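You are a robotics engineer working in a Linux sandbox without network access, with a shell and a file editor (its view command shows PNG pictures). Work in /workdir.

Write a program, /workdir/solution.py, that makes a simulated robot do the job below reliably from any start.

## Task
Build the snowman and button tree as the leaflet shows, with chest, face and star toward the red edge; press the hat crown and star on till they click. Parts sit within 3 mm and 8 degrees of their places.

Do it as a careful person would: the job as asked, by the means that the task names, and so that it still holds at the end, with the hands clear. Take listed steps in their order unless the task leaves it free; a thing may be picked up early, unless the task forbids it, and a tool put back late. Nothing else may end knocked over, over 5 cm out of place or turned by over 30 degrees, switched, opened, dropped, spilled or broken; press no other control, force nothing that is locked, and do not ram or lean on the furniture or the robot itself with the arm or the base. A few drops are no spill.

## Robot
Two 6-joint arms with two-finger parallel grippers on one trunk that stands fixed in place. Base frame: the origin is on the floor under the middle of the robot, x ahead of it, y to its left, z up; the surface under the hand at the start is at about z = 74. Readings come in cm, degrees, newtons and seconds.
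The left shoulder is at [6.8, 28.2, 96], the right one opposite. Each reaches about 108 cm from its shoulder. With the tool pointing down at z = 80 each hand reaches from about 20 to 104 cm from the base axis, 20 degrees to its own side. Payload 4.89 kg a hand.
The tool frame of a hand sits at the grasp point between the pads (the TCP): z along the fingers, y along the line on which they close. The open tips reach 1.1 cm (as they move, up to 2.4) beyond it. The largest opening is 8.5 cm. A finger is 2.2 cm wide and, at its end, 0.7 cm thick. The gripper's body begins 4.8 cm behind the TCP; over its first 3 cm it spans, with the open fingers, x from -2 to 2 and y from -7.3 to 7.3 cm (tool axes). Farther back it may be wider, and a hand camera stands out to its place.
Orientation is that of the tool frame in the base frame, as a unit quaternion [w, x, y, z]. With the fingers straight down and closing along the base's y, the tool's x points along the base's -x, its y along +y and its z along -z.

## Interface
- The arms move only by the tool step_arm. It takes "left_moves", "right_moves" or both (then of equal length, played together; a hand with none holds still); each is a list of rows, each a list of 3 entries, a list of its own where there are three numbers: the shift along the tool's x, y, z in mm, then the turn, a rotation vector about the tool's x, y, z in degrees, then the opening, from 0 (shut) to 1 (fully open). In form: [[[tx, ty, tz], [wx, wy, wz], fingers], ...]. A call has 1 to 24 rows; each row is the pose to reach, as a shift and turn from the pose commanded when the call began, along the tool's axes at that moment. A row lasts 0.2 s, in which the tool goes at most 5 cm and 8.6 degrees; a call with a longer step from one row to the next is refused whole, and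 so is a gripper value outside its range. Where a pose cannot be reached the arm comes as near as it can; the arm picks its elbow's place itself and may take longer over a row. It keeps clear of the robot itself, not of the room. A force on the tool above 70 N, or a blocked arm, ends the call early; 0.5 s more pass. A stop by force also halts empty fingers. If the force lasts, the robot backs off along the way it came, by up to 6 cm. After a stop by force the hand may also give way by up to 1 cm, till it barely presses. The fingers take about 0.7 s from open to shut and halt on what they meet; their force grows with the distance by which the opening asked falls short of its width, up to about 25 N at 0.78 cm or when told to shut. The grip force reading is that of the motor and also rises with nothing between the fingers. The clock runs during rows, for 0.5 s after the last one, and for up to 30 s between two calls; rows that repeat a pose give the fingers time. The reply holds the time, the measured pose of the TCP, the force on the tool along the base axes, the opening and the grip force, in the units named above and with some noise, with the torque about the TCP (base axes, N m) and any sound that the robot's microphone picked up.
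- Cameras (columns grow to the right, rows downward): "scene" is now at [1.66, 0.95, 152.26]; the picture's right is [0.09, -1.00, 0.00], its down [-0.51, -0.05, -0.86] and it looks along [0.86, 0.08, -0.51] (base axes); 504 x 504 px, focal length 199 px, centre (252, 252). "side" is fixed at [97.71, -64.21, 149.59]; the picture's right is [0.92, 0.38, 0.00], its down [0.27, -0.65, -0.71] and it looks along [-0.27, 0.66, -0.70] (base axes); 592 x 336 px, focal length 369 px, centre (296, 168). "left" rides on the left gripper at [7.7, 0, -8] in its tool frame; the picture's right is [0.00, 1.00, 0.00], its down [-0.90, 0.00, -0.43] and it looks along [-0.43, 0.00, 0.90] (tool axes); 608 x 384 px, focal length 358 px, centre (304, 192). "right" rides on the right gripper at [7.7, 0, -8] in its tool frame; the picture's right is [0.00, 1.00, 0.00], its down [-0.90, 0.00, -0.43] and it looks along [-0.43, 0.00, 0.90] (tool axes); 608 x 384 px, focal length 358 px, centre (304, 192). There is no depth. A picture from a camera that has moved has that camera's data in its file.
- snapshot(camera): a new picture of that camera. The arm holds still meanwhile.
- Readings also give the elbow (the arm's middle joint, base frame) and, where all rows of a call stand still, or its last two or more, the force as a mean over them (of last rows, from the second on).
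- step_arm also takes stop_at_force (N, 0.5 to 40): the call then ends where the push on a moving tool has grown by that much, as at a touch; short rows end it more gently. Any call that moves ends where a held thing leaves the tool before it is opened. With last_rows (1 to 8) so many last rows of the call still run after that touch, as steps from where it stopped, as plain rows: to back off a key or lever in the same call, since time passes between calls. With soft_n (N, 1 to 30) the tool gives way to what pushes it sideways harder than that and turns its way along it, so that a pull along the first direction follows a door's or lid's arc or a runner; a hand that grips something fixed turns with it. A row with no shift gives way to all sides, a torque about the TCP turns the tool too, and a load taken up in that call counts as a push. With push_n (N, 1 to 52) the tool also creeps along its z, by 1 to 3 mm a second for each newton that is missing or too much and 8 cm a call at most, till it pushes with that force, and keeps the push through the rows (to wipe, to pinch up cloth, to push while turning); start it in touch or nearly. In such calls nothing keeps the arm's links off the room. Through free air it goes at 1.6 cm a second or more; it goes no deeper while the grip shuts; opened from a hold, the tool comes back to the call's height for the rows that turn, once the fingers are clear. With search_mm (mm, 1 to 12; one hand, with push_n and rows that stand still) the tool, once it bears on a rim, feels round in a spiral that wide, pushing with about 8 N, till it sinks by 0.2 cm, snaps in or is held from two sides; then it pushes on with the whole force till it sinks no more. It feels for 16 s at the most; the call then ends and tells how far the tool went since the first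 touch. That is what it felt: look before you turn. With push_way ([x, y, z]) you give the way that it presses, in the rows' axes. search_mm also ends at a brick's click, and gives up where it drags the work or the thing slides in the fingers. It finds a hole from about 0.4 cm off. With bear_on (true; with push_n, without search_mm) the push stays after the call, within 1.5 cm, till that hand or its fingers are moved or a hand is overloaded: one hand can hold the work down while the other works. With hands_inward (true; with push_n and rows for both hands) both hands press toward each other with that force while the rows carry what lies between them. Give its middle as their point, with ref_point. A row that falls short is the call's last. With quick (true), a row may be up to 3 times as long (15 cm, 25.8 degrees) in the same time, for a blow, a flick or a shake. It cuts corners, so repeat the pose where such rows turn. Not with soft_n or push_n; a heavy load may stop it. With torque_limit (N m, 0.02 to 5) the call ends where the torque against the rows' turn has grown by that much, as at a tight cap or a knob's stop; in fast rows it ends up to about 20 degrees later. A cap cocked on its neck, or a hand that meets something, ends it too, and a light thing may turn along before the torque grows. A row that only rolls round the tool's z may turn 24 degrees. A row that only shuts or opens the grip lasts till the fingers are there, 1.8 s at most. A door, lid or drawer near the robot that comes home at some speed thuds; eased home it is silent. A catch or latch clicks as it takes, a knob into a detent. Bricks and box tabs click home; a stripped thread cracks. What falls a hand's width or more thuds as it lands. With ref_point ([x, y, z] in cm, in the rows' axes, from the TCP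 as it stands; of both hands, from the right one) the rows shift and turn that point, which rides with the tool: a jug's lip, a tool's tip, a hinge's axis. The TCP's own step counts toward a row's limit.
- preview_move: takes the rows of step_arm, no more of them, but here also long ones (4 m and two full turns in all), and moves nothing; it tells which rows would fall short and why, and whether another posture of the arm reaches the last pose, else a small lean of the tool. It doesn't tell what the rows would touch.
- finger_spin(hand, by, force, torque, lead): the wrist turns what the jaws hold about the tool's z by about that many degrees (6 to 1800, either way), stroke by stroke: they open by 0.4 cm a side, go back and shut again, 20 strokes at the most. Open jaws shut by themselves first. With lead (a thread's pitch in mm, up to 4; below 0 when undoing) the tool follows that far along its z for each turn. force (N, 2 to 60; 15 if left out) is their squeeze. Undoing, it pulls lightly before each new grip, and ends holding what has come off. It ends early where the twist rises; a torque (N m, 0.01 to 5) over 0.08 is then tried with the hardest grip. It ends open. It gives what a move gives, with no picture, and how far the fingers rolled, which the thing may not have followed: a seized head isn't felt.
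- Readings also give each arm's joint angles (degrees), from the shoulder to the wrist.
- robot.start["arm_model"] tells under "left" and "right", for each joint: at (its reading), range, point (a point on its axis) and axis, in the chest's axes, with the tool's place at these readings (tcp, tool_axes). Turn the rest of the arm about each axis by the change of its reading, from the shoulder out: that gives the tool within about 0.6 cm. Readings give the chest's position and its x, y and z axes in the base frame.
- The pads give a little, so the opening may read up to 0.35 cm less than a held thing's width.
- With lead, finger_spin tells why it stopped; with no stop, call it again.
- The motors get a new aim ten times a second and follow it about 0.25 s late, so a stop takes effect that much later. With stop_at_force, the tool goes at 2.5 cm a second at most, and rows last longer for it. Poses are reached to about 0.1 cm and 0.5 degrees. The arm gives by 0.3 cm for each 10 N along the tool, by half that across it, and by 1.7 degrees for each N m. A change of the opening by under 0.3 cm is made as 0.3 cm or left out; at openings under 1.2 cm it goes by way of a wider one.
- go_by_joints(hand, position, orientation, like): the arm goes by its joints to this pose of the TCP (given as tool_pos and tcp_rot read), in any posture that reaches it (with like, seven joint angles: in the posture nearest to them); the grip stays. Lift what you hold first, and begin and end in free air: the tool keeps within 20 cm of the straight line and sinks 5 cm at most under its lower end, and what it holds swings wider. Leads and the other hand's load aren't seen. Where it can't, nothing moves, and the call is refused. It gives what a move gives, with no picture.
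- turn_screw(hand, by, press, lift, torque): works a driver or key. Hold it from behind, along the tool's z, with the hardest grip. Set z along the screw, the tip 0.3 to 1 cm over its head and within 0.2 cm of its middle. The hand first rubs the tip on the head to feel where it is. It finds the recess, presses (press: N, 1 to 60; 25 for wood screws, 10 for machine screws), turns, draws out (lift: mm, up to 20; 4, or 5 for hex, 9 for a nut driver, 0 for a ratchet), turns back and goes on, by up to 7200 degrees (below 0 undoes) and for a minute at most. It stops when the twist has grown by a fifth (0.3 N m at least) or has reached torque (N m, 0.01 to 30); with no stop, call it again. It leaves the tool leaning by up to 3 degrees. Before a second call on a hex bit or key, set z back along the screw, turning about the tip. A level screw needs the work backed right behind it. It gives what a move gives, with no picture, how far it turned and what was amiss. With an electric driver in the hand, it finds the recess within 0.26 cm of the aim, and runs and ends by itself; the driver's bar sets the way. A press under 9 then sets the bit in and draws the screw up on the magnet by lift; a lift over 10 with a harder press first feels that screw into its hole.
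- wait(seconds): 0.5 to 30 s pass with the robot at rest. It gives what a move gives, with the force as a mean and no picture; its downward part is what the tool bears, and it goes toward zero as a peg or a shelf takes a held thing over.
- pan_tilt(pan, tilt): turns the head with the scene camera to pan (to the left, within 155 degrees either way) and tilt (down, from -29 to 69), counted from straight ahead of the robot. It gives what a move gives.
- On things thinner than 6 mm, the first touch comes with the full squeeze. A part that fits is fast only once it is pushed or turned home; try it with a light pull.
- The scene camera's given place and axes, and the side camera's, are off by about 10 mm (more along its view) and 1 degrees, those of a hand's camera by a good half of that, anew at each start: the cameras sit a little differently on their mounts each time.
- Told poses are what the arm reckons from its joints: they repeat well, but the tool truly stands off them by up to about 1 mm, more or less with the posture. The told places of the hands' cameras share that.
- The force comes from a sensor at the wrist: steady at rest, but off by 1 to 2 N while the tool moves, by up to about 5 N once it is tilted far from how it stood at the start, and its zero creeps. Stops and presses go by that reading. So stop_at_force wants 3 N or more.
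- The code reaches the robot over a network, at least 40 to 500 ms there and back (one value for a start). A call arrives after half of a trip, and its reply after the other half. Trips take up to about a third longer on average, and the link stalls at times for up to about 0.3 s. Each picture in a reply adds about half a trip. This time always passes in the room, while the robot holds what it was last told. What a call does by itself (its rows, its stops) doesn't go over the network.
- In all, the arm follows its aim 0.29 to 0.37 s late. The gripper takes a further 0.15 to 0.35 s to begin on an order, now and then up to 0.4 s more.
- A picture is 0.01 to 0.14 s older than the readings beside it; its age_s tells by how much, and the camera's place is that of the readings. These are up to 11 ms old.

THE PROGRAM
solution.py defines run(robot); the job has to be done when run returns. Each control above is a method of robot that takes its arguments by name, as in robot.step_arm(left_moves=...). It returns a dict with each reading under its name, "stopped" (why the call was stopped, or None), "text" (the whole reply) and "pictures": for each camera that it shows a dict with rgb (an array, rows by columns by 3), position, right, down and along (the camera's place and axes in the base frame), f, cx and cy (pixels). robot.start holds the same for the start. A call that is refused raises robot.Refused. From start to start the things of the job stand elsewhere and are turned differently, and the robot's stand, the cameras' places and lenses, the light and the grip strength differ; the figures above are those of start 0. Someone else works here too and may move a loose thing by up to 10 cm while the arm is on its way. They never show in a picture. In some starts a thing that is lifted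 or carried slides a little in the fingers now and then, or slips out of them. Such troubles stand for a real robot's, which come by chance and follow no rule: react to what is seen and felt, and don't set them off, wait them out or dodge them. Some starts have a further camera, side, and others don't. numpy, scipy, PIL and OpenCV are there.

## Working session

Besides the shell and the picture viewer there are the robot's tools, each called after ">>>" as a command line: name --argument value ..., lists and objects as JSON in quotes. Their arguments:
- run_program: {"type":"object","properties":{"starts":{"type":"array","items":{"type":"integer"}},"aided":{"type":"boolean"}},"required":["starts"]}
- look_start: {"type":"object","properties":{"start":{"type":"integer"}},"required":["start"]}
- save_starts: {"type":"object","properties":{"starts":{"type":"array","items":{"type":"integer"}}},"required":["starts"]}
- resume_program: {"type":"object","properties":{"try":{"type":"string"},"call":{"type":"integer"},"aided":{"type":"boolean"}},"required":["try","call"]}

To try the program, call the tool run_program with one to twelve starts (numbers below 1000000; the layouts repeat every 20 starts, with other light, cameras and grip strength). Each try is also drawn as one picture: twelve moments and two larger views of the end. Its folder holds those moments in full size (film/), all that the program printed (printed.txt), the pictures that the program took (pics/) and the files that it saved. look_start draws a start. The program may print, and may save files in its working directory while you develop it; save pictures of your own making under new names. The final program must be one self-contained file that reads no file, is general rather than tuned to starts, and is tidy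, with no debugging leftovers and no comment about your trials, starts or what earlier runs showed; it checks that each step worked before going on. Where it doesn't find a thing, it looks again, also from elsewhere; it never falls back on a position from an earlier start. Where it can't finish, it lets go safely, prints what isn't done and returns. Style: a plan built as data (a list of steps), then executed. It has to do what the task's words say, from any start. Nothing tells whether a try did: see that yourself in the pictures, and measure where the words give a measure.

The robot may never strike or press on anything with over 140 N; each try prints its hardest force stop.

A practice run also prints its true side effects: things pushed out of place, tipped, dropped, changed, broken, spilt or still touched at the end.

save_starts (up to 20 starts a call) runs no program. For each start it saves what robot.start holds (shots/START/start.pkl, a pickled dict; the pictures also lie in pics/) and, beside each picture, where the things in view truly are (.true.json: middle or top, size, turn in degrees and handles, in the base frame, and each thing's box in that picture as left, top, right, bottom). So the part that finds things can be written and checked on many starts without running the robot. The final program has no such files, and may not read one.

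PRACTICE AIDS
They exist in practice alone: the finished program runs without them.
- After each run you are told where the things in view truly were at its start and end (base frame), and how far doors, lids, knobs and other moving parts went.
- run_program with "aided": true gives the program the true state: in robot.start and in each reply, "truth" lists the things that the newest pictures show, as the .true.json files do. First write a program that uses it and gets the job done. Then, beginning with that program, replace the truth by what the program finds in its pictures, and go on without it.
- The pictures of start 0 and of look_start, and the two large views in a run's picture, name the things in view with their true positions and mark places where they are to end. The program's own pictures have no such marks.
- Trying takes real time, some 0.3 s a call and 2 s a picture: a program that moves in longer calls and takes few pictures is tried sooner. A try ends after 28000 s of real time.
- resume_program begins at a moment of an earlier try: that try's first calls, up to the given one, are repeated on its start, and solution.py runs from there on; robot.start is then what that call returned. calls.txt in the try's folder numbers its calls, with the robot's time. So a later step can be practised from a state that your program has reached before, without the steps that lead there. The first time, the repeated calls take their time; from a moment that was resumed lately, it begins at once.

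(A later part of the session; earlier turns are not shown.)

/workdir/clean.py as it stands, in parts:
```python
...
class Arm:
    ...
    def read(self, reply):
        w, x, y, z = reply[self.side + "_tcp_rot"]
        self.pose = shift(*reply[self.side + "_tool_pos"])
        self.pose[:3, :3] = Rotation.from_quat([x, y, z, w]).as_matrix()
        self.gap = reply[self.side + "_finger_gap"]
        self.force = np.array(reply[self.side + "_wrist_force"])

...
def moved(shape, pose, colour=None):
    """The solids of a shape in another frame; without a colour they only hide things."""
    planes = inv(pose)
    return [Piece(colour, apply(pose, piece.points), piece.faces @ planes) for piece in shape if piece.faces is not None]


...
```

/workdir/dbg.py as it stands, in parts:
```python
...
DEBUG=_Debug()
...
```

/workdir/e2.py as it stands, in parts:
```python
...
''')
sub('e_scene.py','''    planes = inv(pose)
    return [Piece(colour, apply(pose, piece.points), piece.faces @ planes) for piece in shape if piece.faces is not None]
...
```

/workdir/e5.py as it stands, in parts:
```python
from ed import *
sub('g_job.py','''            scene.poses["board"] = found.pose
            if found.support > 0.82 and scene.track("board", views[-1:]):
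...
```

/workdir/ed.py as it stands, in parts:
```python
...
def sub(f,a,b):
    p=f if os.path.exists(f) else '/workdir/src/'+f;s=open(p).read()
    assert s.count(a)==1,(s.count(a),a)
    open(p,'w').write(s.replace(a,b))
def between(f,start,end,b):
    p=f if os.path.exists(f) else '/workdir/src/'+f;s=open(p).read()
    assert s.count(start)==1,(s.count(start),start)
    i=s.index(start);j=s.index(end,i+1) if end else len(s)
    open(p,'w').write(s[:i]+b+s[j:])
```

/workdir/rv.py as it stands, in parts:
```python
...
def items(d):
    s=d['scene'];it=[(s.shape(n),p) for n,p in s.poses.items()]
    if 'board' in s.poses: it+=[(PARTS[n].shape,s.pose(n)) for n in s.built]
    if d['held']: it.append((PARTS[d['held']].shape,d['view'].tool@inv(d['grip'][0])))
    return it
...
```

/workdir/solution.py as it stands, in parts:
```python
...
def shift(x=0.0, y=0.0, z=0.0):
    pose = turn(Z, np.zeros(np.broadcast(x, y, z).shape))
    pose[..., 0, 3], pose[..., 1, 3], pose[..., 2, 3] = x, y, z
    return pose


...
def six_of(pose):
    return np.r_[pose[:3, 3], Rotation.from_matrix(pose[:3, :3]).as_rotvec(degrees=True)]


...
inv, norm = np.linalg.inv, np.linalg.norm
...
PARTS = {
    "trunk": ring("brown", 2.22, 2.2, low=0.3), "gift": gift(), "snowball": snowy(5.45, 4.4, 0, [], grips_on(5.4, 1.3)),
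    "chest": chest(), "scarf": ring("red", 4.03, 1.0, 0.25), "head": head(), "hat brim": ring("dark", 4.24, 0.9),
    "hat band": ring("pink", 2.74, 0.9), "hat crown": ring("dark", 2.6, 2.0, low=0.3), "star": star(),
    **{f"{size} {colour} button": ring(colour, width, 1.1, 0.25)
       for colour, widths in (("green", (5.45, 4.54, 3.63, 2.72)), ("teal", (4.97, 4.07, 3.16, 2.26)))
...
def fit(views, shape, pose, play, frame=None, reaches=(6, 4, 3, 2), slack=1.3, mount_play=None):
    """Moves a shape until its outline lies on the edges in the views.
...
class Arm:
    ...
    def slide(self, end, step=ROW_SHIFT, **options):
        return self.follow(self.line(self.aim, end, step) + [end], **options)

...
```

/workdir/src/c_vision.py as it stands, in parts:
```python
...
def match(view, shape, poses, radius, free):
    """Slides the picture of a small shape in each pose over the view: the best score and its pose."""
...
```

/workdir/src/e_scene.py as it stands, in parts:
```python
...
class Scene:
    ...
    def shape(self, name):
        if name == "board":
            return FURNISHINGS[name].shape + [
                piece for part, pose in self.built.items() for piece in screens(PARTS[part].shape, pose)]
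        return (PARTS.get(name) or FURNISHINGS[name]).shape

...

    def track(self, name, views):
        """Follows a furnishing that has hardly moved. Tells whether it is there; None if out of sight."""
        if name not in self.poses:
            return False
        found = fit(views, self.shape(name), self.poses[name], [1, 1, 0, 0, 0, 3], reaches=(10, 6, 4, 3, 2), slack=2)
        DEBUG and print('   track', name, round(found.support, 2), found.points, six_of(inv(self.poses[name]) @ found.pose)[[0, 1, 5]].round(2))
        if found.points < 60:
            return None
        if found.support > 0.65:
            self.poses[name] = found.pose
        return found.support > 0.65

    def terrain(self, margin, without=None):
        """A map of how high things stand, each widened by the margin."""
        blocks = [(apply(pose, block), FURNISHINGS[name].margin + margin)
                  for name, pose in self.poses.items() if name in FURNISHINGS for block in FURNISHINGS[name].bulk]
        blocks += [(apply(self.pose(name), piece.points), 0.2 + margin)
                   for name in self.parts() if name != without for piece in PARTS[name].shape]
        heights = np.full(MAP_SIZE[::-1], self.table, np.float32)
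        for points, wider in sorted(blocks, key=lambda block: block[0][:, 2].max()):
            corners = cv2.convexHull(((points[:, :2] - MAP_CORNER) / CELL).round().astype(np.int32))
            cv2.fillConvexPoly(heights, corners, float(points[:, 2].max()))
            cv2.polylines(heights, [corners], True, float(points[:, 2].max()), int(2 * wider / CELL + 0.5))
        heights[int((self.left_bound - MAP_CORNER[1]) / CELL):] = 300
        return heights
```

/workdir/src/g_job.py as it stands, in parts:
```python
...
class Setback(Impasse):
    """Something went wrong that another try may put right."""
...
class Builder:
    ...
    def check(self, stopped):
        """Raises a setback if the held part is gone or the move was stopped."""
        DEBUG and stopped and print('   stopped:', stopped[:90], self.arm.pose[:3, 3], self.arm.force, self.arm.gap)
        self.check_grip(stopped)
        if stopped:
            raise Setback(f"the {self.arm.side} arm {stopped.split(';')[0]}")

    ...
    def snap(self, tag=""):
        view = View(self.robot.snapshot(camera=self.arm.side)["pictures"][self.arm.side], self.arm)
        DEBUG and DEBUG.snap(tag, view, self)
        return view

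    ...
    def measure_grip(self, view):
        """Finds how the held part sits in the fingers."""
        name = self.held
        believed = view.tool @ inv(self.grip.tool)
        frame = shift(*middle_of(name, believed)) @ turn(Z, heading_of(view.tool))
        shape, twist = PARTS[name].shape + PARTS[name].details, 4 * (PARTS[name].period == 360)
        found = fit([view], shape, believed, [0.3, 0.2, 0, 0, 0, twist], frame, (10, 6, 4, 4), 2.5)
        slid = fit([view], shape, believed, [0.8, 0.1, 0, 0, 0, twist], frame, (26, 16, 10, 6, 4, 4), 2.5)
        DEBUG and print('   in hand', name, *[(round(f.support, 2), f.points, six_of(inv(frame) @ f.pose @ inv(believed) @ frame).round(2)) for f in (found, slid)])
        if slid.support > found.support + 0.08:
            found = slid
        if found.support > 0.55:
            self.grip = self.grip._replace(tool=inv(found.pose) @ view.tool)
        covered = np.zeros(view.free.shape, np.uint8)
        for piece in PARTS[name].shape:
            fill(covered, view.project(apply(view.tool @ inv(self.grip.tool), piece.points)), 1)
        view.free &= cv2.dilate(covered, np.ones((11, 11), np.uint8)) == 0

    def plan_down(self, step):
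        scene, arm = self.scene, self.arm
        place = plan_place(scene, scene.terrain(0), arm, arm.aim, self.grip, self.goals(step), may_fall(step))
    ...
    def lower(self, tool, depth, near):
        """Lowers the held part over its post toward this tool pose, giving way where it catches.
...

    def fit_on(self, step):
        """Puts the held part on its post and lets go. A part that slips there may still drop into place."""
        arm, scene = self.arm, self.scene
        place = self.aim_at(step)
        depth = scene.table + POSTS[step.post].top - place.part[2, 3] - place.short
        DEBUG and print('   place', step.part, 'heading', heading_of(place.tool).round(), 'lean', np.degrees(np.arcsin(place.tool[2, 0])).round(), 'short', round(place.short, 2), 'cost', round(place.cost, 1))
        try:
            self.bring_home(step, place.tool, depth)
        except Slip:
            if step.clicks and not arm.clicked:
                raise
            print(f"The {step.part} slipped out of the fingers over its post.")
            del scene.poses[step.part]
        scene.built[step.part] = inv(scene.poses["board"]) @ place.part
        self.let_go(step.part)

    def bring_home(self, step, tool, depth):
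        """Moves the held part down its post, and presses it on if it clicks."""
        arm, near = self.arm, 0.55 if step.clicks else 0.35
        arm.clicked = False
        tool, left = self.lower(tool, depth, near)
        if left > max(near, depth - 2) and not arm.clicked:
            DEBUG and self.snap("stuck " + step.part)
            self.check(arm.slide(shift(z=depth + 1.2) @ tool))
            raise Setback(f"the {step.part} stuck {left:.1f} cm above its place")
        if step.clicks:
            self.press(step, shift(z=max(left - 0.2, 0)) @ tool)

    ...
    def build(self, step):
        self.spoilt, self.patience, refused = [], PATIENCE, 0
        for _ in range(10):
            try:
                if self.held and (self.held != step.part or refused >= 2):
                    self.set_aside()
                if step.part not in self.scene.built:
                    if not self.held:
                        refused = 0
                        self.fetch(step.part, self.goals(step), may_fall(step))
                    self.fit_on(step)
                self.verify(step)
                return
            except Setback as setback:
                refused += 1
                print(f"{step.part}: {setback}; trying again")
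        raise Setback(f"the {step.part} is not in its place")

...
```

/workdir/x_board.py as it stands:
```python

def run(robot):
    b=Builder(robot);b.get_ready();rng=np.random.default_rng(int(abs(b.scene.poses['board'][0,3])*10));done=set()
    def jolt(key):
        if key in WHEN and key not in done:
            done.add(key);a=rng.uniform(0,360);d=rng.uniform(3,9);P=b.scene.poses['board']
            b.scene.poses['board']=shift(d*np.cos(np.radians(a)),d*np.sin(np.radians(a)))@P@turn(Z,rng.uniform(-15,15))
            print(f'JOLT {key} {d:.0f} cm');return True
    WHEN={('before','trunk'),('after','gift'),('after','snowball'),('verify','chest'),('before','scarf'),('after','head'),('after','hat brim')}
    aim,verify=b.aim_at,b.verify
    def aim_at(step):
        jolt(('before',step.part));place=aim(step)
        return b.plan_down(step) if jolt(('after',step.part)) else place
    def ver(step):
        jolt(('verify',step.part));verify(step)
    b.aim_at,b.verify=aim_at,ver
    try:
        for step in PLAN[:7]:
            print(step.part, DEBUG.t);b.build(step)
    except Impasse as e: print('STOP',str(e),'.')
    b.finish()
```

```bash
cd /workdir && cat src/d_arm.py src/f_plan.py; cat dbg.py; cat final.py; cat mk.sh; cat ed.py
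```

```text
# ---------------------------------------------------------------- arms

UPPER_ARM, FOREARM, WRIST_SIDE, WRIST_LINK, HAND_LENGTH = 42.5, 39.2, 13.4, 10.0, 24.2
ROW_SHIFT, ROW_TURN, ROWS_A_CALL = 4.5, 8.0, 24
FULL_GAP = 8.5
# How far ahead and to its side an idle hand waits, and how far the other hand keeps from it.
PARKED_AT, PARKED_CLEARANCE = 32.0, 22.0


def wrist_of(tool):
    return tool[..., :3, 3] - HAND_LENGTH * tool[..., :3, 2]


class Arm:
    """One arm: its kinematics, and its moves as rows for step_arm."""

    def __init__(self, robot, side):
        self.robot, self.side = robot, side
        model = robot.start["arm_model"][side]
        self.base = np.add(robot.start["chest position"], model["point"][0])
        self.sign = model["axis"][0][2]
        self.limits = np.delete(model["range"], 2, axis=0) + [6, -6]
        self.mount = np.eye(4)
        self.table_colour = np.full(3, 125.0)
        self.opening = FULL_GAP
        self.clicked = False
        self.blocked_at = []
        self.read(robot.start)
        self.aim = self.pose

    def read(self, reply):
        w, x, y, z = reply[self.side + "_tcp_rot"]
        self.pose = shift(*reply[self.side + "_tool_pos"])
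        self.pose[:3, :3] = Rotation.from_quat([x, y, z, w]).as_matrix()
        self.gap = reply[self.side + "_finger_gap"]
        self.force = np.array(reply[self.side + "_wrist_force"])

    def joints(self, pose):
        """The joint angles for tool poses, elbow up; NaN where the arm cannot reach."""
        wrist = wrist_of(pose) - self.base
        span = np.hypot(wrist[..., 0], wrist[..., 1])
        with np.errstate(invalid="ignore"):
            azimuth = np.arctan2(wrist[..., 1], wrist[..., 0]) - np.arcsin(self.sign * WRIST_SIDE / span)
            m = turn(Z, -np.degrees(azimuth)) @ pose @ turn(Y, 180)
            pitch = np.arctan2(m[..., 0, 2], m[..., 2, 2])
            side = np.arcsin(np.clip(m[..., 1, 2], -1, 1))
            roll = np.arctan2(m[..., 1, 0], m[..., 1, 1])
            out = np.sqrt(span ** 2 - WRIST_SIDE ** 2) - WRIST_LINK * np.cos(pitch)
            up = wrist[..., 2] + WRIST_LINK * np.sin(pitch)
            elbow = np.arccos((out ** 2 + up ** 2 - UPPER_ARM ** 2 - FOREARM ** 2) / (2 * UPPER_ARM * FOREARM))
        shoulder = np.arctan2(out, up) - np.arctan2(FOREARM * np.sin(elbow), UPPER_ARM + FOREARM * np.cos(elbow))
        return np.degrees(np.stack([self.sign * azimuth, shoulder, elbow, shoulder + elbow - pitch,
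                                    np.pi / 2 + self.sign * side, -self.sign * roll], -1))

    def links(self, q):
        """The poses of the elbow, the wrist's three joints and the tool."""
        elbow = shift(*self.base) @ turn(Z, self.sign * q[..., 0]) @ turn(Y, q[..., 1]) @ shift(z=UPPER_ARM)
        first = elbow @ turn(Y, q[..., 2]) @ shift(z=FOREARM) @ turn(Y, -q[..., 3])
        second = first @ shift(y=self.sign * WRIST_SIDE) @ turn(X, self.sign * (90 - q[..., 4]))
        third = second @ shift(WRIST_LINK) @ turn(Y, 180) @ turn(Z, self.sign * q[..., 5])
        return elbow, first, second, third, third @ shift(z=HAND_LENGTH)

    def strain(self, pose):
        """How awkward tool poses are for the arm: 0 at ease, infinite out of reach."""
        q = self.joints(pose)
        within = np.all((q > self.limits[:, 0]) & (q < self.limits[:, 1]), -1)
        within &= (q[..., 2] > 16) & (abs(q[..., 4] - 90) < 68)
        awkward = np.maximum(40 - q[..., 2], 0) / 24 + np.maximum(abs(q[..., 4] - 90) - 45, 0) / 23
        for point in (pose[..., :3, 3], wrist_of(pose)):
            within &= norm(point[..., :2] - [PARKED_AT, PARKED_AT * self.sign], axis=-1) > PARKED_CLEARANCE
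        awkward += sum(2 * (norm(wrist_of(pose) - wrist_of(other), axis=-1) < 15) for other in self.blocked_at)
        return np.where(within, awkward, np.inf)

    def swing(self, start, end):
        """Tool poses from start to end with every joint turning evenly."""
        a, b = self.joints(start), self.joints(end)
        dense = self.links(a + np.linspace(0, 1, 200)[:, None] * (b - a))[-1]
        steps = inv(dense[:-1]) @ dense[1:]
        size = np.maximum(norm(steps[:, :3, 3], axis=1) / ROW_SHIFT,
                          np.degrees(Rotation.from_matrix(steps[:, :3, :3]).magnitude()) / ROW_TURN)
        gone = np.r_[0, np.cumsum(size + 1e-9)]
        marks = np.interp(np.linspace(0, gone[-1], int(gone[-1]) + 2)[1:], gone, np.linspace(0, 1, 200))
        return list(self.links(a + marks[:, None] * (b - a))[-1])

    @staticmethod
    def line(start, end, step=ROW_SHIFT):
        """Tool poses along the straight line from start to end."""
        six = six_of(inv(start) @ end)
        count = int(max(norm(six[:3]) / step, norm(six[3:]) / ROW_TURN)) + 1
        return [start @ nudge(six * k / count) for k in range(1, count + 1)]

    def follow(self, poses, **options):
        """Plays tool poses row by row. Gives why the move was stopped, or None."""
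        calls = -(-len(poses) // ROWS_A_CALL)
        for chunk in np.array_split(np.array(poses), calls):
            sixes = [six_of(inv(self.aim) @ pose) for pose in chunk]
            rows = [[(10 * six[:3]).tolist(), six[3:].tolist(), self.opening / FULL_GAP] for six in sixes]
            try:
                reply = self.robot.step_arm(**{self.side + "_moves": rows}, **options)
            except self.robot.Refused as refusal:
                return f"was refused a move ({refusal})"
            self.read(reply)
            self.clicked |= bool(re.search(r"^heard.*(snap|click)", reply["text"], re.MULTILINE))
            self.aim = self.pose if reply["stopped"] else chunk[-1]
            distance, angle = apart(self.aim, self.pose)
            if reply["stopped"] or distance > 1.5 or angle > 5:
                return reply["stopped"] or "fell short"
        return None

    def true_up(self):
        """Counts further rows from where the hand rests in free air, so that errors do not add up."""
        self.aim = self.pose

    def slide(self, end, step=ROW_SHIFT, **options):
        return self.follow(self.line(self.aim, end, step) + [end], **options)

    def rest_at(self, pose):
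        """Goes to a pose close by and stays, so that the force is read as a mean."""
        return self.follow([pose] * 4)

    def open_to(self, gap):
        self.opening = float(np.clip(gap, 0, FULL_GAP))
        return self.follow([self.aim])

# ---------------------------------------------------------------- planning

LIFT_LEVEL, TRAVEL_LEVEL = 9.0, 23.0
DRAG_LEANS = (0, 30)
LINK_RADIUS = 6.5
LINK_SKIN = np.array([(x, y, -np.sqrt(LINK_RADIUS ** 2 - x ** 2 - y ** 2))
                      for x, y in product(np.arange(-6.4, 6.5, 0.8), repeat=2) if np.hypot(x, y) < LINK_RADIUS])
Pick = namedtuple("Pick", "cost arm grip opening tool cramped")
Place = namedtuple("Place", "cost part tool short")
# A way to move a part: the pick, and where it is put down first if that grip cannot bring it to its goal.
Transfer = namedtuple("Transfer", "cost pick stages", defaults=[None])


def parking(arm):
    return shift(PARKED_AT, -PARKED_AT * arm.sign, arm.base[2] + 12) @ facing(0, 0)


def raised(pose, level):
    return shift(z=np.maximum(level - pose[..., 2, 3], 0)) @ pose


def height_under(heights, points):
    column, row = np.clip((points[:, :2] - MAP_CORNER) / CELL + 0.5, 0, np.subtract(MAP_SIZE, 1)).astype(int).T
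    return heights[row, column]


def room(arm, heights, tool, gap, load=np.zeros((0, 3))):
    """How far a hand at this pose could sink before it, its arm or its load touches something."""
    joints = arm.joints(tool)
    if np.isnan(joints).any():
        return -np.inf
    elbow, first, second, third, _ = (link[:3, 3] for link in arm.links(joints))
    centres = [first + (elbow - first) * part for part in (0, 0.2, 0.4)]
    centres += [(first + second) / 2, second, third, third + 6 * tool[:3, 2]]
    points = np.vstack([apply(tool, hand_points(round(gap, 1))), apply(tool, load), *(c + LINK_SKIN for c in centres)])
    idle = parking(arm)[:3, 3] * [1, -1, 1] - [2, 0, 7]
    if np.any((norm(points[:, :2] - idle[:2], axis=1) < 13) & (points[:, 2] > idle[2])):
        return -np.inf
    return (points[:, 2] - height_under(heights, points)).min()


def effort(arm, tools, level, start):
    """The cost of going from one tool pose to others, by way of this level."""
    turning = np.nan_to_num(abs(arm.joints(tools) - arm.joints(start)), nan=90).max(-1) / 200
    across = np.maximum(tools[..., 1, 3] * arm.sign - 10, 0) / 15
    return arm.strain(tools) + arm.strain(raised(tools, level)) + turning + across


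def plan_picks(scene, arms, name, pose, spoilt=()):
    """The ways to take a part lying at this pose; grips that are tight, high or near spoilt ones cost more."""
    grips = PARTS[name].grips
    tools = pose @ np.array([grip.tool for grip in grips])
    wide, tight = scene.terrain(0.5, name), scene.terrain(0, name)
    picks = []
    for arm in arms:
        costs = effort(arm, tools, scene.table + LIFT_LEVEL, arm.aim)
        costs += np.minimum(arm.strain(raised(tools, scene.table + TRAVEL_LEVEL)), 2)
        for grip, tool, cost in zip(grips, tools, costs):
            if not np.isfinite(cost) or abs(tool[2, 1]) > 0.15 or tool[2, 2] > -0.45:
                continue
            tool = level_jaws(tool, middle_of(name, pose))
            failed, ways = sum(apart(other, tool)[1] < 25 for other in spoilt), []
            for terrain, spare, extra in ((wide, 1.6, 0), (tight, 1.6, 0.8), (tight, 0.8, 1.5)):
                lift = max(0.1 - min(room(arm, terrain, tool, gap) for gap in (grip.width + spare, grip.width)), 0)
                if lift <= grip.leeway:
                    higher = grip._replace(tool=inv(pose) @ shift(z=lift) @ pose @ grip.tool)
                    risk = extra + 4 * lift + 14 * lift ** 2 + 2 * failed
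                    ways.append(Pick(cost + grip.cost + risk, arm, higher, grip.width + spare, shift(z=lift) @ tool,
                                     cramped=risk > 1.4 and not PARTS[name].period))
                if lift == 0:
                    break
            picks += sorted(ways, key=lambda pick: pick.cost)[:1]
    return sorted(picks, key=lambda pick: pick.cost)


def firm(picks):
    return [pick for pick in picks if pick.grip.firm]


def level_jaws(tool, pivot):
    """The tool turned about the pivot until its jaws close horizontally."""
    axis = np.cross(tool[:3, 1], (0, 0, 1))
    angle = -np.degrees(np.arcsin(tool[2, 1]))
    return shift(*pivot) @ nudge(np.r_[0, 0, 0, axis / norm(axis) * angle]) @ shift(*-pivot) @ tool


def plan_place(scene, heights, arm, start, grip, goals, may_fall):
    """The cheapest way to bring a gripped part to one of its goal poses, or None.

    A part on a rod may be let go short of its place, where the hand can follow no deeper.
    """
    tools, best = goals @ grip.tool, None
    costs = effort(arm, tools, scene.table + TRAVEL_LEVEL, start) + np.where(tools[:, 2, 2] < -0.4, 0, np.inf)
    for k in np.argsort(costs):
        if not np.isfinite(costs[k]) or best and costs[k] > best.cost - 0.5 * best.short:
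            break
        short = max(0.05 - min(room(arm, heights, tools[k], grip.width + spare) for spare in (0, 1.2)), 0)
        if short <= may_fall and (best is None or costs[k] + 0.5 * short < best.cost):
            best = Place(costs[k] + 0.5 * short, goals[k], shift(z=short) @ tools[k], short)
    return best


def plan_transfer(scene, name, picks, goals, may_fall):
    """The cheapest way to bring the part to a goal with one of these picks, or None."""
    heights, best, hopeless = scene.terrain(0, name), None, set()
    for pick in picks:
        if best and pick.cost > best.cost:
            break
        # Grips that differ only by a turn about a round part's axis are of one kind.
        kind = (pick.arm, *(goals @ pick.grip.tool).mean(0).round(1).ravel())
        place = kind not in hopeless and plan_place(scene, heights, pick.arm, pick.tool, pick.grip, goals, may_fall)
        if not place:
            hopeless.add(kind)
        elif best is None or pick.cost + place.cost < best.cost:
            best = Transfer(pick.cost + place.cost, pick)
    return best


def free_spots(scene, name, near):
    """Clear, level places on the trays and the table to put a part down, the handiest first."""
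    heights = scene.terrain(0.3, name)
    around = np.vstack([lathe([(r, 0) for r in np.arange(0, 4.6, 0.5)], 24)])
    seen = [scene.poses[other][:2, 3] for other in ("blue tray", "tan tray", "board") if other in scene.poses]
    low, high = np.min(seen, 0) - 9, np.max(seen, 0) + 9
    spots = [np.array([x, y, 0]) for x in np.arange(low[0], high[0], 1.5) for y in np.arange(low[1], high[1], 1.5)]
    rated = []
    for spot in spots:
        spot[2] = scene.ground(spot)
        if spot[2] < scene.table + 1 and np.all(abs(height_under(heights, around + spot) - spot[2]) < 0.1):
            cluttered = np.mean(height_under(heights, 2.5 * around + spot) > spot[2] + 1)
            on_table = spot[2] == scene.table
            rated.append((abs(spot[0] - 58) / 20 + norm(spot[:2] - near[:2]) / 40 + 8 * cluttered + on_table, spot))
    chosen = []
    for _, spot in sorted(rated, key=lambda item: item[0]):
        if len(chosen) < 3 and all(norm(spot - other) > 7 for other in chosen):
            chosen.append(spot)
    return chosen


def aside(scene, name, pose):
    """Resting poses on free spots for a part that stands or lies as in this pose."""
    rest = min(PARTS[name].rests, key=lambda rest: abs(tilt_of(rest) - tilt_of(pose)))
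    return np.array([shift(*spot) @ turn(Z, yaw) @ rest
                     for spot in free_spots(scene, name, pose[:3, 3]) for yaw in range(0, 360, 30)]).reshape(-1, 4, 4)


def plan_staging(scene, arms, name, picks, goals, may_fall):
    """The cheapest way to put a part down elsewhere, at best so that a new grip can place it, or None."""
    ways, yaws = [], turn(Z, np.arange(0, 360, 30))
    for spot in free_spots(scene, name, scene.poses[name][:3, 3]):
        for rest, turns in product(PARTS[name].rests, yaws[:, None] if PARTS[name].period else [yaws]):
            stages = shift(*spot) @ turns @ rest
            first = plan_transfer(scene, name, picks[:40], stages, 0.3)
            if first:
                second = plan_transfer(scene, name, firm(plan_picks(scene, arms, name, stages[0])), goals, may_fall)
                ways.append(Transfer(first.cost + (second.cost if second else 4.5), first.pick, stages))
        if any(way.cost < 3 for way in ways):
            break
    return min(ways, key=lambda way: way.cost, default=None)


def plan_drag(scene, arm, name):
    """How the shut finger tips can drag a flat part into the open: their pose on its top and their way. Or None."""
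    pose, heights = scene.poses[name], scene.terrain(0, name)
    points = np.vstack([apply(pose, piece.points) for piece in PARTS[name].shape])
    centre, ground, top = middle_of(name, pose), points[:, 2].min(), points[:, 2].max()
    foot, around = centre + 0.85 * (points - centre), centre + lathe([(r, 0) for r in np.arange(1, 5.5, 0.3)])
    ways = [way for way in lathe([(3, 0)], 24)
            if all(np.all(abs(height_under(heights, foot + way * share) - ground) < 0.2) for share in (0.4, 0.7, 1))]
    if top - ground > 1.9 or not ways:
        return None
    way = min(ways, key=lambda way: np.mean(height_under(heights, around + way) > ground + 0.2))
    heading, lean = np.array(list(product(range(0, 360, 15), DRAG_LEANS))).T
    tools = shift(*centre[:2], top) @ facing(heading, lean) @ shift(1.1 * np.sign(lean), 0, -finger_reach(0))
    costs = effort(arm, tools, scene.table + LIFT_LEVEL, arm.aim) + lean / 30
    for k in np.argsort(costs):
        if np.isfinite(costs[k]) and all(room(arm, heights, shift(*way * share) @ tools[k], 0) > 0 for share in (0, 1)):
            return tools[k], way
    return None


def plan_view(scene, arm, target, distance, heading, lean, level=0.0, load=np.zeros((0, 3))):
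    """A free tool pose from which the camera looks at the target, as near as may be to the one asked for."""
    heights = scene.terrain(1.0)
    farther, turned, leaned = np.array(list(product((0, -4, 5, 11), range(-180, 180, 15), range(-48, 25, 8)))).T
    tools = facing(heading + turned, np.clip(lean + leaned, -20, 45))
    eyes = tools @ CAMERA
    tools[:, :3, 3] = target - (distance + farther)[:, None] * eyes[:, :3, 2] - eyes[:, :3, 3]
    costs = abs(farther) / 6 + abs(turned) / 90 + abs(leaned) / 25 + 0.5 * arm.strain(tools)
    costs += 0.3 * arm.strain(raised(tools, scene.table + TRAVEL_LEVEL)) + np.where(tools[:, 2, 3] < level, np.inf, 0)
    for k in np.argsort(costs):
        if np.isfinite(costs[k]) and room(arm, heights, tools[k], arm.opening, load) > 1.5:
            return tools[k]
    return None


def plan_path(scene, arm, goal, gap, load, low):
    """Tool poses to the goal: straight if it is near, else up, across and down. None if there is no way.

    With low, the hand stays close over the table where it has plenty of room there.
    """
    distance, angle = apart(arm.aim, goal)
    if distance < 9 and angle < 30:
        heights, path = scene.terrain(0.3), arm.line(arm.aim, goal, 2.0)
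        if all(room(arm, heights, pose, gap, load) > 0.5 for pose in path):
            return path + [goal]
    levels = [LIFT_LEVEL, LIFT_LEVEL + 5] * low + [TRAVEL_LEVEL + rise for rise in (0, 4, 8, 14)]
    for level in levels:
        heights, ends = scene.terrain(1.5 if level >= TRAVEL_LEVEL else 3), []
        for pose in (arm.aim, goal):
            higher = raised(pose, scene.table + level - np.arange(40))
            ends.append(next((up for up, cost in zip(higher, arm.strain(higher)) if np.isfinite(cost)), pose))
        if np.isnan(arm.joints(np.array(ends))).any():
            continue
        swing = arm.swing(*ends)
        least = min(1.0, *(room(arm, heights, end, gap, load) for end in ends)) if level == levels[-1] else 1.0
        if all(room(arm, heights, pose, gap, load) >= least for pose in swing):
            up = arm.line(arm.aim, ends[0]) + [ends[0]] if apart(arm.aim, ends[0])[0] > 0.3 else []
            down = [ends[1]] + arm.line(ends[1], goal) if apart(goal, ends[1])[0] > 0.3 else []
            return up + swing + down + [goal]
    return None

import pickle, time
print_calls=print
class _Debug:
    t=0
    def __init__(s): s.log=[]
    def snap(s,tag,view,b):
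        s.log.append(dict(tag=tag,pic=s.pic,side=view.arm.side,gap=view.gap,mount=view.arm.mount.copy(),gains=view.arm.table_colour,poses={k:v.copy() for k,v in b.scene.poses.items()},built=dict(b.scene.built),table=b.scene.table,held=b.held,grip=b.grip and tuple(b.grip),t=s.t,call=s.calls))
DEBUG=_Debug()
class _Robot:
    def __init__(s,r): s._r=r;s.start=r.start;s.Refused=r.Refused;DEBUG.calls=0;DEBUG.f=open('moves.txt','w');DEBUG.began=time.time();DEBUG.cpu=time.process_time()
    def __getattr__(s,n):
        def f(**k):
            if time.time()-DEBUG.began>2700 or DEBUG.calls>800 or time.process_time()-DEBUG.cpu>1200: raise RuntimeError('watchdog')
            rep=getattr(s._r,n)(**k);DEBUG.calls+=1
            if 't' in rep: DEBUG.t=rep['t']
            if n=='step_arm':
                q='left' if 'left_moves' in k else 'right'
                print_calls(DEBUG.calls,rep['t'],q,len(k[q+'_moves']),np.round(k[q+'_moves'][-1][0]).tolist(),round(k[q+'_moves'][-1][2],2),rep[q+'_tool_pos'],rep[q+'_finger_gap'],rep[q+'_wrist_force'],rep[q+'_joint angles'],[l for l in rep['text'].splitlines() if not re.match(r'(left|right)_|t:|chest|head',l)],file=DEBUG.f,flush=True)
            if n=='snapshot':
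                p=dict(rep['pictures'][k['camera']]);p['png']=cv2.imencode('.png',p.pop('rgb'))[1];DEBUG.pic=p
            for l in rep['text'].splitlines():
                if l.startswith('heard'): print('   ',l,'t',DEBUG.t,'call',DEBUG.calls)
            return rep
        return f
_run=run
def run(robot):
    import sys,builtins
    f=open('dbg.txt','w');op=builtins.print
    def pr(*a,**k):
        op(*[str(x).replace('np.float64','').replace('array','') for x in a],file=f,flush=True)
        if not str(a[0]).startswith(' ') and (len(a)==1 or not isinstance(a[1],float)): op(*a,f'(t {DEBUG.t} call {DEBUG.calls})')
    globals()['print']=pr
    np.set_printoptions(precision=2,suppress=True,linewidth=200)
    try: _run(_Robot(robot))
    finally: pr('   real',round(time.time()-DEBUG.began),'cpu',round(time.process_time()-DEBUG.cpu));pickle.dump(DEBUG.log,open('views.pkl','wb'))
import glob,re,ast,sys
s=''.join(open(f).read() for f in sorted(glob.glob('/workdir/src/*.py')))
s=''.join(l for l in s.splitlines(True) if not l.strip().startswith('DEBUG and'))
for a,b in [('''    def snap(self, tag=""):
        view = View(self.robot.snapshot(camera=self.arm.side)["pictures"][self.arm.side], self.arm)
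        return view
''','''    def snap(self):
        return View(self.robot.snapshot(camera=self.arm.side)["pictures"][self.arm.side], self.arm)
'''),(', tag=""):','):'),('self.snap(tag)','self.snap()'),(', level, "survey")',', level)'),(' + 21, "board")',' + 21)'),
 (', tag="look " + name)',')'),('TRAVEL_LEVEL, "reboard")','TRAVEL_LEVEL)')]:
    assert s.count(a)==1,a
    s=s.replace(a,b)
s,n=re.subn(r'self\.snap\("\w+ " \+ [\w.]+\)','self.snap()',s)
s,m=re.subn(r',\s+"after " \+ name\)',')',s)
assert m==1 and 'DEBUG' not in s and not re.search(r'\btag\b',s)
ast.parse(s)
open(sys.argv[1] if len(sys.argv)>1 else '/workdir/solution.py','w').write(s)
print(len(s.splitlines()),'lines;',[(k+1,len(l)) for k,l in enumerate(s.splitlines()) if len(l)>120])
cd /workdir; cat src/*.py dbg.py > solution.py; python -c "import ast;ast.parse(open('solution.py').read())"
import os
def sub(f,a,b):
    p=f if os.path.exists(f) else '/workdir/src/'+f;s=open(p).read()
    assert s.count(a)==1,(s.count(a),a)
    open(p,'w').write(s.replace(a,b))
def between(f,start,end,b):
    p=f if os.path.exists(f) else '/workdir/src/'+f;s=open(p).read()
    assert s.count(start)==1,(s.count(start),start)
    i=s.index(start);j=s.index(end,i+1) if end else len(s)
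    open(p,'w').write(s[:i]+b+s[j:])
```

```bash
cd /workdir && cat > /tmp/tr.py <<'E'
import glob,re,sys,collections
import numpy as np
d=collections.defaultdict(list)
for f in sorted(glob.glob('runs/02[3-7]_*/dbg.txt')):
    L=open(f).read().splitlines()
    for i,l in enumerate(L):
        m=re.match(r'\s+track (board|blue tray|tan tray|leaflet) ([\d.]+) (\d+)',l)
        if m:
            nxt=L[i+1].split()[0] if i+1<len(L) else ''
            d[m[1],nxt if m[1]=='board' else ''].append((float(m[2]),int(m[3]),f[5:17]))
for k,v in d.items():
    v=[x for x in v if x[1]>=60]
    if not v: continue
    s=np.array([x[0] for x in v]);print(k,len(v),np.percentile(s,[0,1,5,50]).round(2),sorted(v)[:5])
E
python /tmp/tr.py; ls runs | tail -20; cat st.py; cat rv.py
```

```text
('board', 'track') 78 [0.91 0.91 0.92 0.99] [(0.91, 2281, '026_start800'), (0.91, 2297, '024_start600'), (0.92, 76, '024_start600'), (0.92, 133, '024_start609'), (0.92, 833, '024_start609')]
('blue tray', '') 71 [0.84 0.85 0.89 0.95] [(0.84, 76, '024_start614'), (0.86, 428, '025_start705'), (0.87, 116, '023_start504'), (0.89, 99, '024_start600'), (0.89, 341, '024_start609')]
('tan tray', '') 66 [0.84 0.84 0.85 0.94] [(0.84, 420, '027_start908'), (0.84, 565, '025_start700'), (0.85, 513, '027_start917'), (0.85, 514, '023_start503'), (0.85, 553, '027_start903')]
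('leaflet', '') 53 [0.4  0.45 0.57 0.79] [(0.4, 251, '023_start501'), (0.49, 173, '026_start805'), (0.54, 66, '023_start511'), (0.59, 219, '026_start809'), (0.59, 221, '024_start609')]
('board', 'tip') 764 [0.7  0.95 0.97 0.99] [(0.7, 140, '026_start810'), (0.84, 136, '026_start810'), (0.87, 137, '027_start919'), (0.89, 119, '027_start919'), (0.91, 260, '027_start919')]
('board', 'verify') 808 [0.88 0.92 0.94 0.98] [(0.88, 206, '023_start500'), (0.9, 165, '024_start612'), (0.9, 170, '024_start619'), (0.91, 152, '027_start919'), (0.91, 159, '024_start612')]
('board', 'in') 49 [0.91 0.94 0.99 1.  ] [(0.91, 165, '027_start919'), (0.97, 303, '024_start612'), (0.99, 150, '026_start809'), (0.99, 163, '024_start606'), (0.99, 166, '027_start913')]
('board', 'place') 49 [0.86 0.88 0.92 0.99] [(0.86, 237, '027_start919'), (0.9, 225, '023_start505'), (0.92, 187, '024_start603'), (0.93, 212, '024_start608'), (0.93, 216, '024_start602')]
026_start819
027_start900
027_start902
027_start903
027_start906
027_start908
027_start910
027_start912
027_start913
027_start915
027_start917
027_start918
027_start919
028_start913
029_start1001
029_start1004
029_start1007
030_start1007
031_start1007
031_start1011
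import sys,glob,re
for f in sorted(sum([glob.glob(f'/workdir/runs/{r}*/dbg.txt') for r in sys.argv[1:]],[])):
    part='';o=[]
    for l in open(f):
        if re.match(r'^[a-z ]+ [0-9.]+$',l): part=''.join(w[:3] for w in l.split()[:-1] if w!='button')
        n=[float(x) for x in re.findall(r'-?\d+\.?\d*',l)]
        if l.startswith('   down True') and n[0]>.36: o.append(f'{part}:catch{n[0]:.1f}/{n[1]:.1f}')
        if l.startswith('   down False') and abs(n[2])+abs(n[3])>3: o.append(f'{part}:side{n[2]:.1f},{n[3]:.1f}')
        if l.startswith('   verify') and (n[0]<.6 or abs(n[4])>.4): o.append(f'{part}:ver{n[0]}z{n[4]}')
        if l.startswith('   pregrip') and n[0]<.7: o.append(f'{part}:pre{n[0]}')
        if l.startswith('   sight') and 0.3<n[0]<.75: o.append(f'{part}:sight{n[0]}')
        if l.startswith('   tip') and (n[0]<.5 or abs(n[2])+abs(n[3])>.1): o.append(f'{part}:tip{n[0]}({n[2]},{n[3]})')
        if l.startswith('   in hand') and (n[0]<.7 or abs(n[2])>.25 or n[8]>n[0]+.08): o.append(f'{part}:hand{n[0]}/{n[8]} x{n[2]}/{n[10]} t{n[15]}')
        if l.startswith('   press') and n[0]>30: o.append(f'{part}:press{n[0]:.0f}')
        if l.startswith('   stopped') or l.startswith('   make room'): o.append(part+':'+l.strip()[:70])
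        if 'trying again' in l or 'Stopped' in l or 'confirm' in l: o.append('<'+l.strip().replace('; trying again','')[:70]+'>')
        if 'heard' in l and 'snap' not in l: o.append(part+':'+l.strip()[:40])
    print(f.split('/')[-2][4:],' '.join(o))
from dev import *
def load(run,keep=lambda d:True):
    f=glob.glob(f'/workdir/runs/{run}*/views.pkl')[0] if '_' in run else glob.glob(f'/workdir/runs/*_start{run}/views.pkl')[-1]
    L=pickle.load(open(f,'rb'));arms={s:Arm(fr,s) for s in('left','right')};out=[]
    for s,a in arms.items():
        S=[cv2.imdecode(d['pic']['png'],1) for d in L[:10] if d['side']==s and d['tag']=='survey']
        a.table_colour=table_colour(S) if S and f.split('/')[-2]<'023' else [e for e in L if e['side']==s][-1]['gains']
    for k,d in enumerate(L):
        d['k']=k
        if not keep(d): continue
        a=arms[d['side']];a.mount=[e for e in L if e['side']==d['side']][-1]['mount'];a.gap=d['gap']
        p=dict(d['pic']);p['rgb']=cv2.imdecode(p.pop('png'),1);d['rgb']=p['rgb']
        d['view']=View(p,a);s=Scene(d['table']);s.poses=dict(d['poses']);s.built=dict(d['built']);d['scene']=s;out.append(d)
    return out
def items(d):
    s=d['scene'];it=[(s.shape(n),p) for n,p in s.poses.items()]
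    if 'board' in s.poses: it+=[(PARTS[n].shape,s.pose(n)) for n in s.built]
    if d['held']: it.append((PARTS[d['held']].shape,d['view'].tool@inv(d['grip'][0])))
    return it
if __name__=='__main__':
    L=load(sys.argv[1])
    if len(sys.argv)==2:
        print(' | '.join(f"{k} {d['tag']} c{d['call']}" for k,d in enumerate(L)))
    else:
        ks=eval(sys.argv[2]);raw=len(sys.argv)>3 and 'r' in sys.argv[3]
        mont([L[k]['rgb'][...,::-1] if raw else draw(L[k]['view'],items(L[k])) for k in ks],2 if len(ks)<7 else 3,1 if len(ks)<7 else .75,'v/a.png',[f"{k} {L[k]['tag']}" for k in ks])
```

```bash
cd /workdir && cat > /tmp/e1.py <<'E'
import sys;sys.path.insert(0,'/workdir')
from ed import *
between('e_scene.py','    def track(self, name, views):','    def terrain(','''    def refit(self, name, views):
        """Whether a furnishing is about where it was (None if the views do not tell), and its pose there."""
        found = fit(views, self.shape(name), self.poses[name], [1, 1, 0, 0, 0, 3], reaches=(10, 6, 4, 3, 2), slack=2)
        DEBUG and print('   track', name, round(found.support, 2), found.points, six_of(inv(self.poses[name]) @ found.pose)[[0, 1, 5]].round(2))
        unclear = found.points < 60 or 0.5 < found.support < 0.65
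        return None if unclear else bool(found.support > 0.5), found.pose

    def track(self, name, views):
        """Follows a furnishing that has hardly moved. Tells whether it is there; None if the views do not tell."""
        there, pose = self.refit(name, views) if name in self.poses else (False, None)
        if there:
            self.poses[name] = pose
        return there

''')
sub('g_job.py','''            self.grip = self.grip._replace(tool=inv(found.pose) @ view.tool)
        covered = np.zeros(view.free.shape, np.uint8)
        for piece in PARTS[name].shape:
''','''            self.grip = self.grip._replace(tool=inv(found.pose) @ view.tool)
        self.cover_load(view)

    def cover_load(self, view):
        """Marks the pixels that the held part takes up."""
        covered = np.zeros(view.free.shape, np.uint8)
        for piece in PARTS[self.held].shape:
''')
sub('g_job.py','''    def fit_on(self, step):
''','''    def board_gone(self):
        """Whether the board has been moved away from under the held part."""
        view = self.snap("bottom " + self.held)
        self.cover_load(view)
        return self.scene.refit("board", [view])[0] is False

    def fit_on(self, step, wary):
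''')
sub('g_job.py','self.bring_home(step, place.tool, depth)','self.bring_home(step, place.tool, depth, wary)')
between('g_job.py','    def bring_home(','        if step.clicks:\n            self.press','''    def bring_home(self, step, tool, depth, wary):
        """Moves the held part down its post, and presses it on if it clicks. If wary, looks whether it met the post."""
        arm, near = self.arm, 0.55 if step.clicks else 0.35
        arm.clicked = False
        tool, left = self.lower(tool, depth, near)
        stuck = left > max(near, depth - 2)
        if not arm.clicked and (stuck or wary and self.board_gone()):
            DEBUG and self.snap("stuck " + step.part)
            self.check(arm.slide(shift(z=depth + 1.2) @ tool))
            raise Setback(f"the {step.part} stuck {left:.1f} cm above its place" if stuck else "the board has moved")
''')
sub('g_job.py','self.fit_on(step)','self.fit_on(step, wary=refused == 0)')
E
python /tmp/e1.py && cat src/*.py x_board.py dbg.py > solution.py && python -c "import ast;ast.parse(open('solution.py').read())" && grep -n "wary" solution.py
```

```text
1585:    def fit_on(self, step, wary):
1592:            self.bring_home(step, place.tool, depth, wary)
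1601:    def bring_home(self, step, tool, depth, wary):
1602:        """Moves the held part down its post, and presses it on if it clicks. If wary, looks whether it met the post."""
1607:        if not arm.clicked and (stuck or wary and self.board_gone()):
1669:                    self.fit_on(step, wary=refused == 0)
```

>>> run_program --starts '[1102,1107,1111]'

```text
start 1102: the program ran to its end; ended at 533 s after 232 calls; force stops 0; side effects: none; picture: runs/032_start1102/film.png
truly, at the start (base frame, cm): snow board middle [75.8, -3.5, 82.6], turned -97.0 degrees; large snowball middle [69.9, 23.7, 76.7], turned -91.0 degrees; snowman chest middle [79.1, 23.6, 76.3], turned -91.0 degrees; scarf ring middle [60.8, 32.3, 75.0], turned -91.0 degrees; snowman head middle [60.0, 15.3, 76.0], turned -91.0 degrees; hat brim middle [69.8, 15.2, 74.9], turned -91.0 degrees; hat band middle [79.2, 32.1, 74.9], turned -91.0 degrees; tree trunk middle [68.8, -21.6, 75.6], turned -88.0 degrees; widest green tree button middle [69.1, -30.1, 75.0], turned -88.0 degrees; widest teal tree button middle [59.6, -21.9, 75.0], turned -88.0 degrees; large green tree button middle [86.6, -39.5, 74.5], turned -97.0 degrees; large teal tree button middle [60.1, -38.9, 75.0], turned -88.0 degrees; medium green tree button middle [89.7, -14.3, 74.5], turned -40.0 degrees; medium teal tree button middle [69.3, -38.6, 75.0], turned -88.0 degrees; small green tree button middle [59.9, -30.4, 75.0], turned -88.0 degrees; small teal tree button middle [82.7, 15.8, 75.0], turned 121.0 degrees
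truly, at the end (base frame, cm): snow board middle [75.8, -3.5, 82.6], turned -97.0 degrees; large snowball middle [116.0, -34.2, 76.7], turned 38.0 degrees; snowman chest middle [79.1, 23.6, 76.3], turned -91.0 degrees; scarf ring middle [60.8, 32.3, 75.0], turned -91.0 degrees; snowman head middle [60.0, 15.3, 76.0], turned -91.0 degrees; hat brim middle [69.8, 15.2, 74.9], turned -91.0 degrees; hat band middle [79.2, 32.1, 74.9], turned -91.0 degrees; tree trunk middle [76.3, -9.2, 77.1], turned -55.0 degrees; widest green tree button middle [69.1, -30.1, 75.0], turned -88.0 degrees; widest teal tree button middle [59.6, -21.9, 75.0], turned -88.0 degrees; large green tree button middle [86.6, -39.5, 74.5], turned -97.0 degrees; large teal tree button middle [60.1, -38.9, 75.0], turned -88.0 degrees; medium green tree button middle [89.7, -14.3, 74.5], turned -40.0 degrees; medium teal tree button middle [69.3, -38.6, 75.0], turned -88.0 degrees; small green tree button middle [59.9, -30.4, 75.0], turned -88.0 degrees; small teal tree button middle [82.7, 15.8, 75.0], turned 121.0 degrees
JOLT ('before', 'trunk') 5 cm (t 115.0 call 51)
JOLT ('after', 'gift') 4 cm (t 163.8 call 77)
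gift: the board has moved; trying again (t 170.9 call 83)
JOLT ('after', 'snowball') 5 cm (t 208.8 call 106)
snowball: the snowball does not sit as it should; trying again (t 256.5 call 135)
STOP the snowball is nowhere to be seen . (t 524.4 call 231)

start 1107: the program ran to its end; ended at 1047 s after 444 calls; force stops 1, the hardest at 70 N; side effects: none; picture: runs/032_start1107/film.png
truly, at the start (base frame, cm): snow board middle [66.6, 2.1, 82.6], turned -91.0 degrees; large snowball middle [59.4, 30.3, 76.7], turned -96.0 degrees; snowman chest middle [68.5, 29.3, 76.3], turned -96.0 degrees; scarf ring middle [51.1, 39.8, 75.0], turned -96.0 degrees; snowman head middle [48.7, 22.9, 76.0], turned -96.0 degrees; hat brim middle [58.5, 21.9, 74.9], turned -96.0 degrees; hat band middle [71.2, 37.0, 74.9], turned 172.0 degrees; tree trunk middle [59.5, -15.7, 75.6], turned -90.0 degrees; widest green tree button middle [59.5, -24.2, 75.0], turned -90.0 degrees; widest teal tree button middle [50.3, -15.7, 75.0], turned -90.0 degrees; large green tree button middle [84.8, -13.7, 74.5], turned -34.0 degrees; large teal tree button middle [50.3, -32.7, 75.0], turned -90.0 degrees; medium green tree button middle [68.1, -26.7, 75.0], turned 92.0 degrees; medium teal tree button middle [59.5, -32.7, 75.0], turned -90.0 degrees; small green tree button middle [50.3, -24.2, 75.0], turned -90.0 degrees; small teal tree button middle [68.3, 19.1, 75.0], turned 25.0 degrees
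truly, at the end (base frame, cm): snow board middle [67.4, 2.8, 82.6], turned -97.0 degrees; large snowball middle [69.3, 8.3, 78.2], turned -150.0 degrees; snowman chest middle [69.3, 8.2, 82.2], turned -97.0 degrees; scarf ring middle [51.1, 39.8, 75.0], turned -96.0 degrees; snowman head middle [48.7, 22.9, 76.0], turned -96.0 degrees; hat brim middle [58.5, 21.9, 74.9], turned -96.0 degrees; hat band middle [71.2, 37.0, 74.9], turned 172.0 degrees; tree trunk middle [67.9, -2.8, 77.1], turned -119.0 degrees; widest green tree button middle [59.5, -24.2, 75.0], turned -90.0 degrees; widest teal tree button middle [50.3, -15.7, 75.0], turned -90.0 degrees; large green tree button middle [84.8, -13.7, 74.5], turned -34.0 degrees; large teal tree button middle [50.3, -32.7, 75.0], turned -90.0 degrees; medium green tree button middle [68.1, -26.7, 75.0], turned 92.0 degrees; medium teal tree button middle [59.5, -32.7, 75.0], turned -90.0 degrees; small green tree button middle [50.3, -24.2, 75.0], turned -90.0 degrees; small teal tree button middle [68.3, 19.1, 75.0], turned 25.0 degrees
JOLT ('before', 'trunk') 6 cm (t 126.8 call 52)
gift: the gift is no longer under the fingers; trying again (t 167.8 call 73)
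JOLT ('after', 'gift') 5 cm (t 212.0 call 92)
gift: the board has moved; trying again (t 221.8 call 98)
JOLT ('after', 'snowball') 6 cm (t 262.0 call 121)
snowball: the snowball does not sit as it should; trying again (t 305.2 call 145)
snowball: the snowball stuck 13.3 cm above its place; trying again (t 461.2 call 213)
snowball: the snowball stuck 13.1 cm above its place; trying again (t 491.2 call 234)
JOLT ('verify', 'chest') 4 cm (t 573.6 call 274)
chest: the chest does not sit as it should; trying again (t 586.0 call 280)
chest: the left arm stopped in row 18 (left hand): the force on the tool passed its limit at 70 N (the readings are from after the stop); trying again (t 642.4 call 301)
STOP the chest is nowhere to be seen . (t 1040.2 call 443)

start 1111: the program ran to its end; ended at 753 s after 416 calls; force stops 0; side effects: none; picture: runs/032_start1111/film.png
truly, at the start (base frame, cm): snow board middle [72.9, 3.9, 82.6], turned -161.0 degrees; large snowball middle [69.2, 30.1, 76.7], turned -87.0 degrees; snowman chest middle [79.8, 30.5, 76.3], turned -87.0 degrees; scarf ring middle [59.6, 38.1, 75.0], turned -87.0 degrees; snowman head middle [59.9, 21.1, 76.0], turned -87.0 degrees; hat brim middle [69.7, 21.6, 74.9], turned -87.0 degrees; hat band middle [78.0, 39.1, 74.9], turned -87.0 degrees; tree trunk middle [69.5, -15.7, 75.6], turned -90.0 degrees; widest green tree button middle [69.5, -24.2, 75.0], turned -90.0 degrees; widest teal tree button middle [60.3, -15.7, 75.0], turned -90.0 degrees; large green tree button middle [92.5, -15.0, 74.5], turned 82.0 degrees; large teal tree button middle [60.3, -32.7, 75.0], turned -90.0 degrees; medium green tree button middle [81.0, -14.0, 75.0], turned 126.0 degrees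; medium teal tree button middle [69.5, -32.7, 75.0], turned -90.0 degrees; small green tree button middle [60.3, -24.2, 75.0], turned -90.0 degrees; small teal tree button middle [80.1, 20.1, 75.0], turned 147.0 degrees
truly, at the end (base frame, cm): snow board middle [73.0, 3.9, 82.6], turned -161.0 degrees; large snowball middle [69.7, 30.1, 77.2], turned -67.0 degrees; snowman chest middle [79.8, 30.5, 76.3], turned -87.0 degrees; scarf ring middle [59.6, 38.1, 75.0], turned -87.0 degrees; snowman head middle [59.9, 21.1, 76.0], turned -87.0 degrees; hat brim middle [69.7, 21.6, 74.9], turned -87.0 degrees; hat band middle [78.0, 39.1, 74.9], turned -87.0 degrees; tree trunk middle [68.1, 1.0, 77.1], turned -42.0 degrees; widest green tree button middle [69.5, -24.2, 75.0], turned -90.0 degrees; widest teal tree button middle [60.3, -15.7, 75.0], turned -90.0 degrees; large green tree button middle [92.5, -15.0, 74.5], turned 82.0 degrees; large teal tree button middle [60.3, -32.7, 75.0], turned -90.0 degrees; medium green tree button middle [81.0, -14.0, 75.0], turned 126.0 degrees; medium teal tree button middle [69.5, -32.7, 75.0], turned -90.0 degrees; small green tree button middle [60.3, -24.2, 75.0], turned -90.0 degrees; small teal tree button middle [80.1, 20.1, 75.0], turned 147.0 degrees
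JOLT ('before', 'trunk') 8 cm (t 116.5 call 51)
gift: the gift is no longer under the fingers; trying again (t 153.9 call 72)
JOLT ('after', 'gift') 7 cm (t 195.5 call 90)
gift: the board has moved; trying again (t 203.0 call 96)
JOLT ('after', 'snowball') 9 cm (t 240.2 call 119)
snowball: the snowball does not sit as it should; trying again (t 297.4 call 150)
snowball: the snowball stuck 14.0 cm above its place; trying again (t 402.8 call 197)
snowball: the snowball stuck 14.0 cm above its place; trying again (t 430.5 call 218)
snowball: the snowball stuck 14.2 cm above its place; trying again (t 487.2 call 251)
snowball: the snowball stuck 14.1 cm above its place; trying again (t 515.0 call 272)
snowball: the snowball stuck 14.1 cm above its place; trying again (t 570.3 call 303)
snowball: the snowball stuck 14.1 cm above its place; trying again (t 598.4 call 324)
snowball: the snowball stuck 14.1 cm above its place; trying again (t 653.3 call 357)
snowball: the snowball stuck 14.0 cm above its place; trying again (t 681.3 call 378)
snowball: the snowball stuck 14.1 cm above its place; trying again (t 739.9 call 411)
STOP the snowball is not in its place . (t 739.9 call 411)
```

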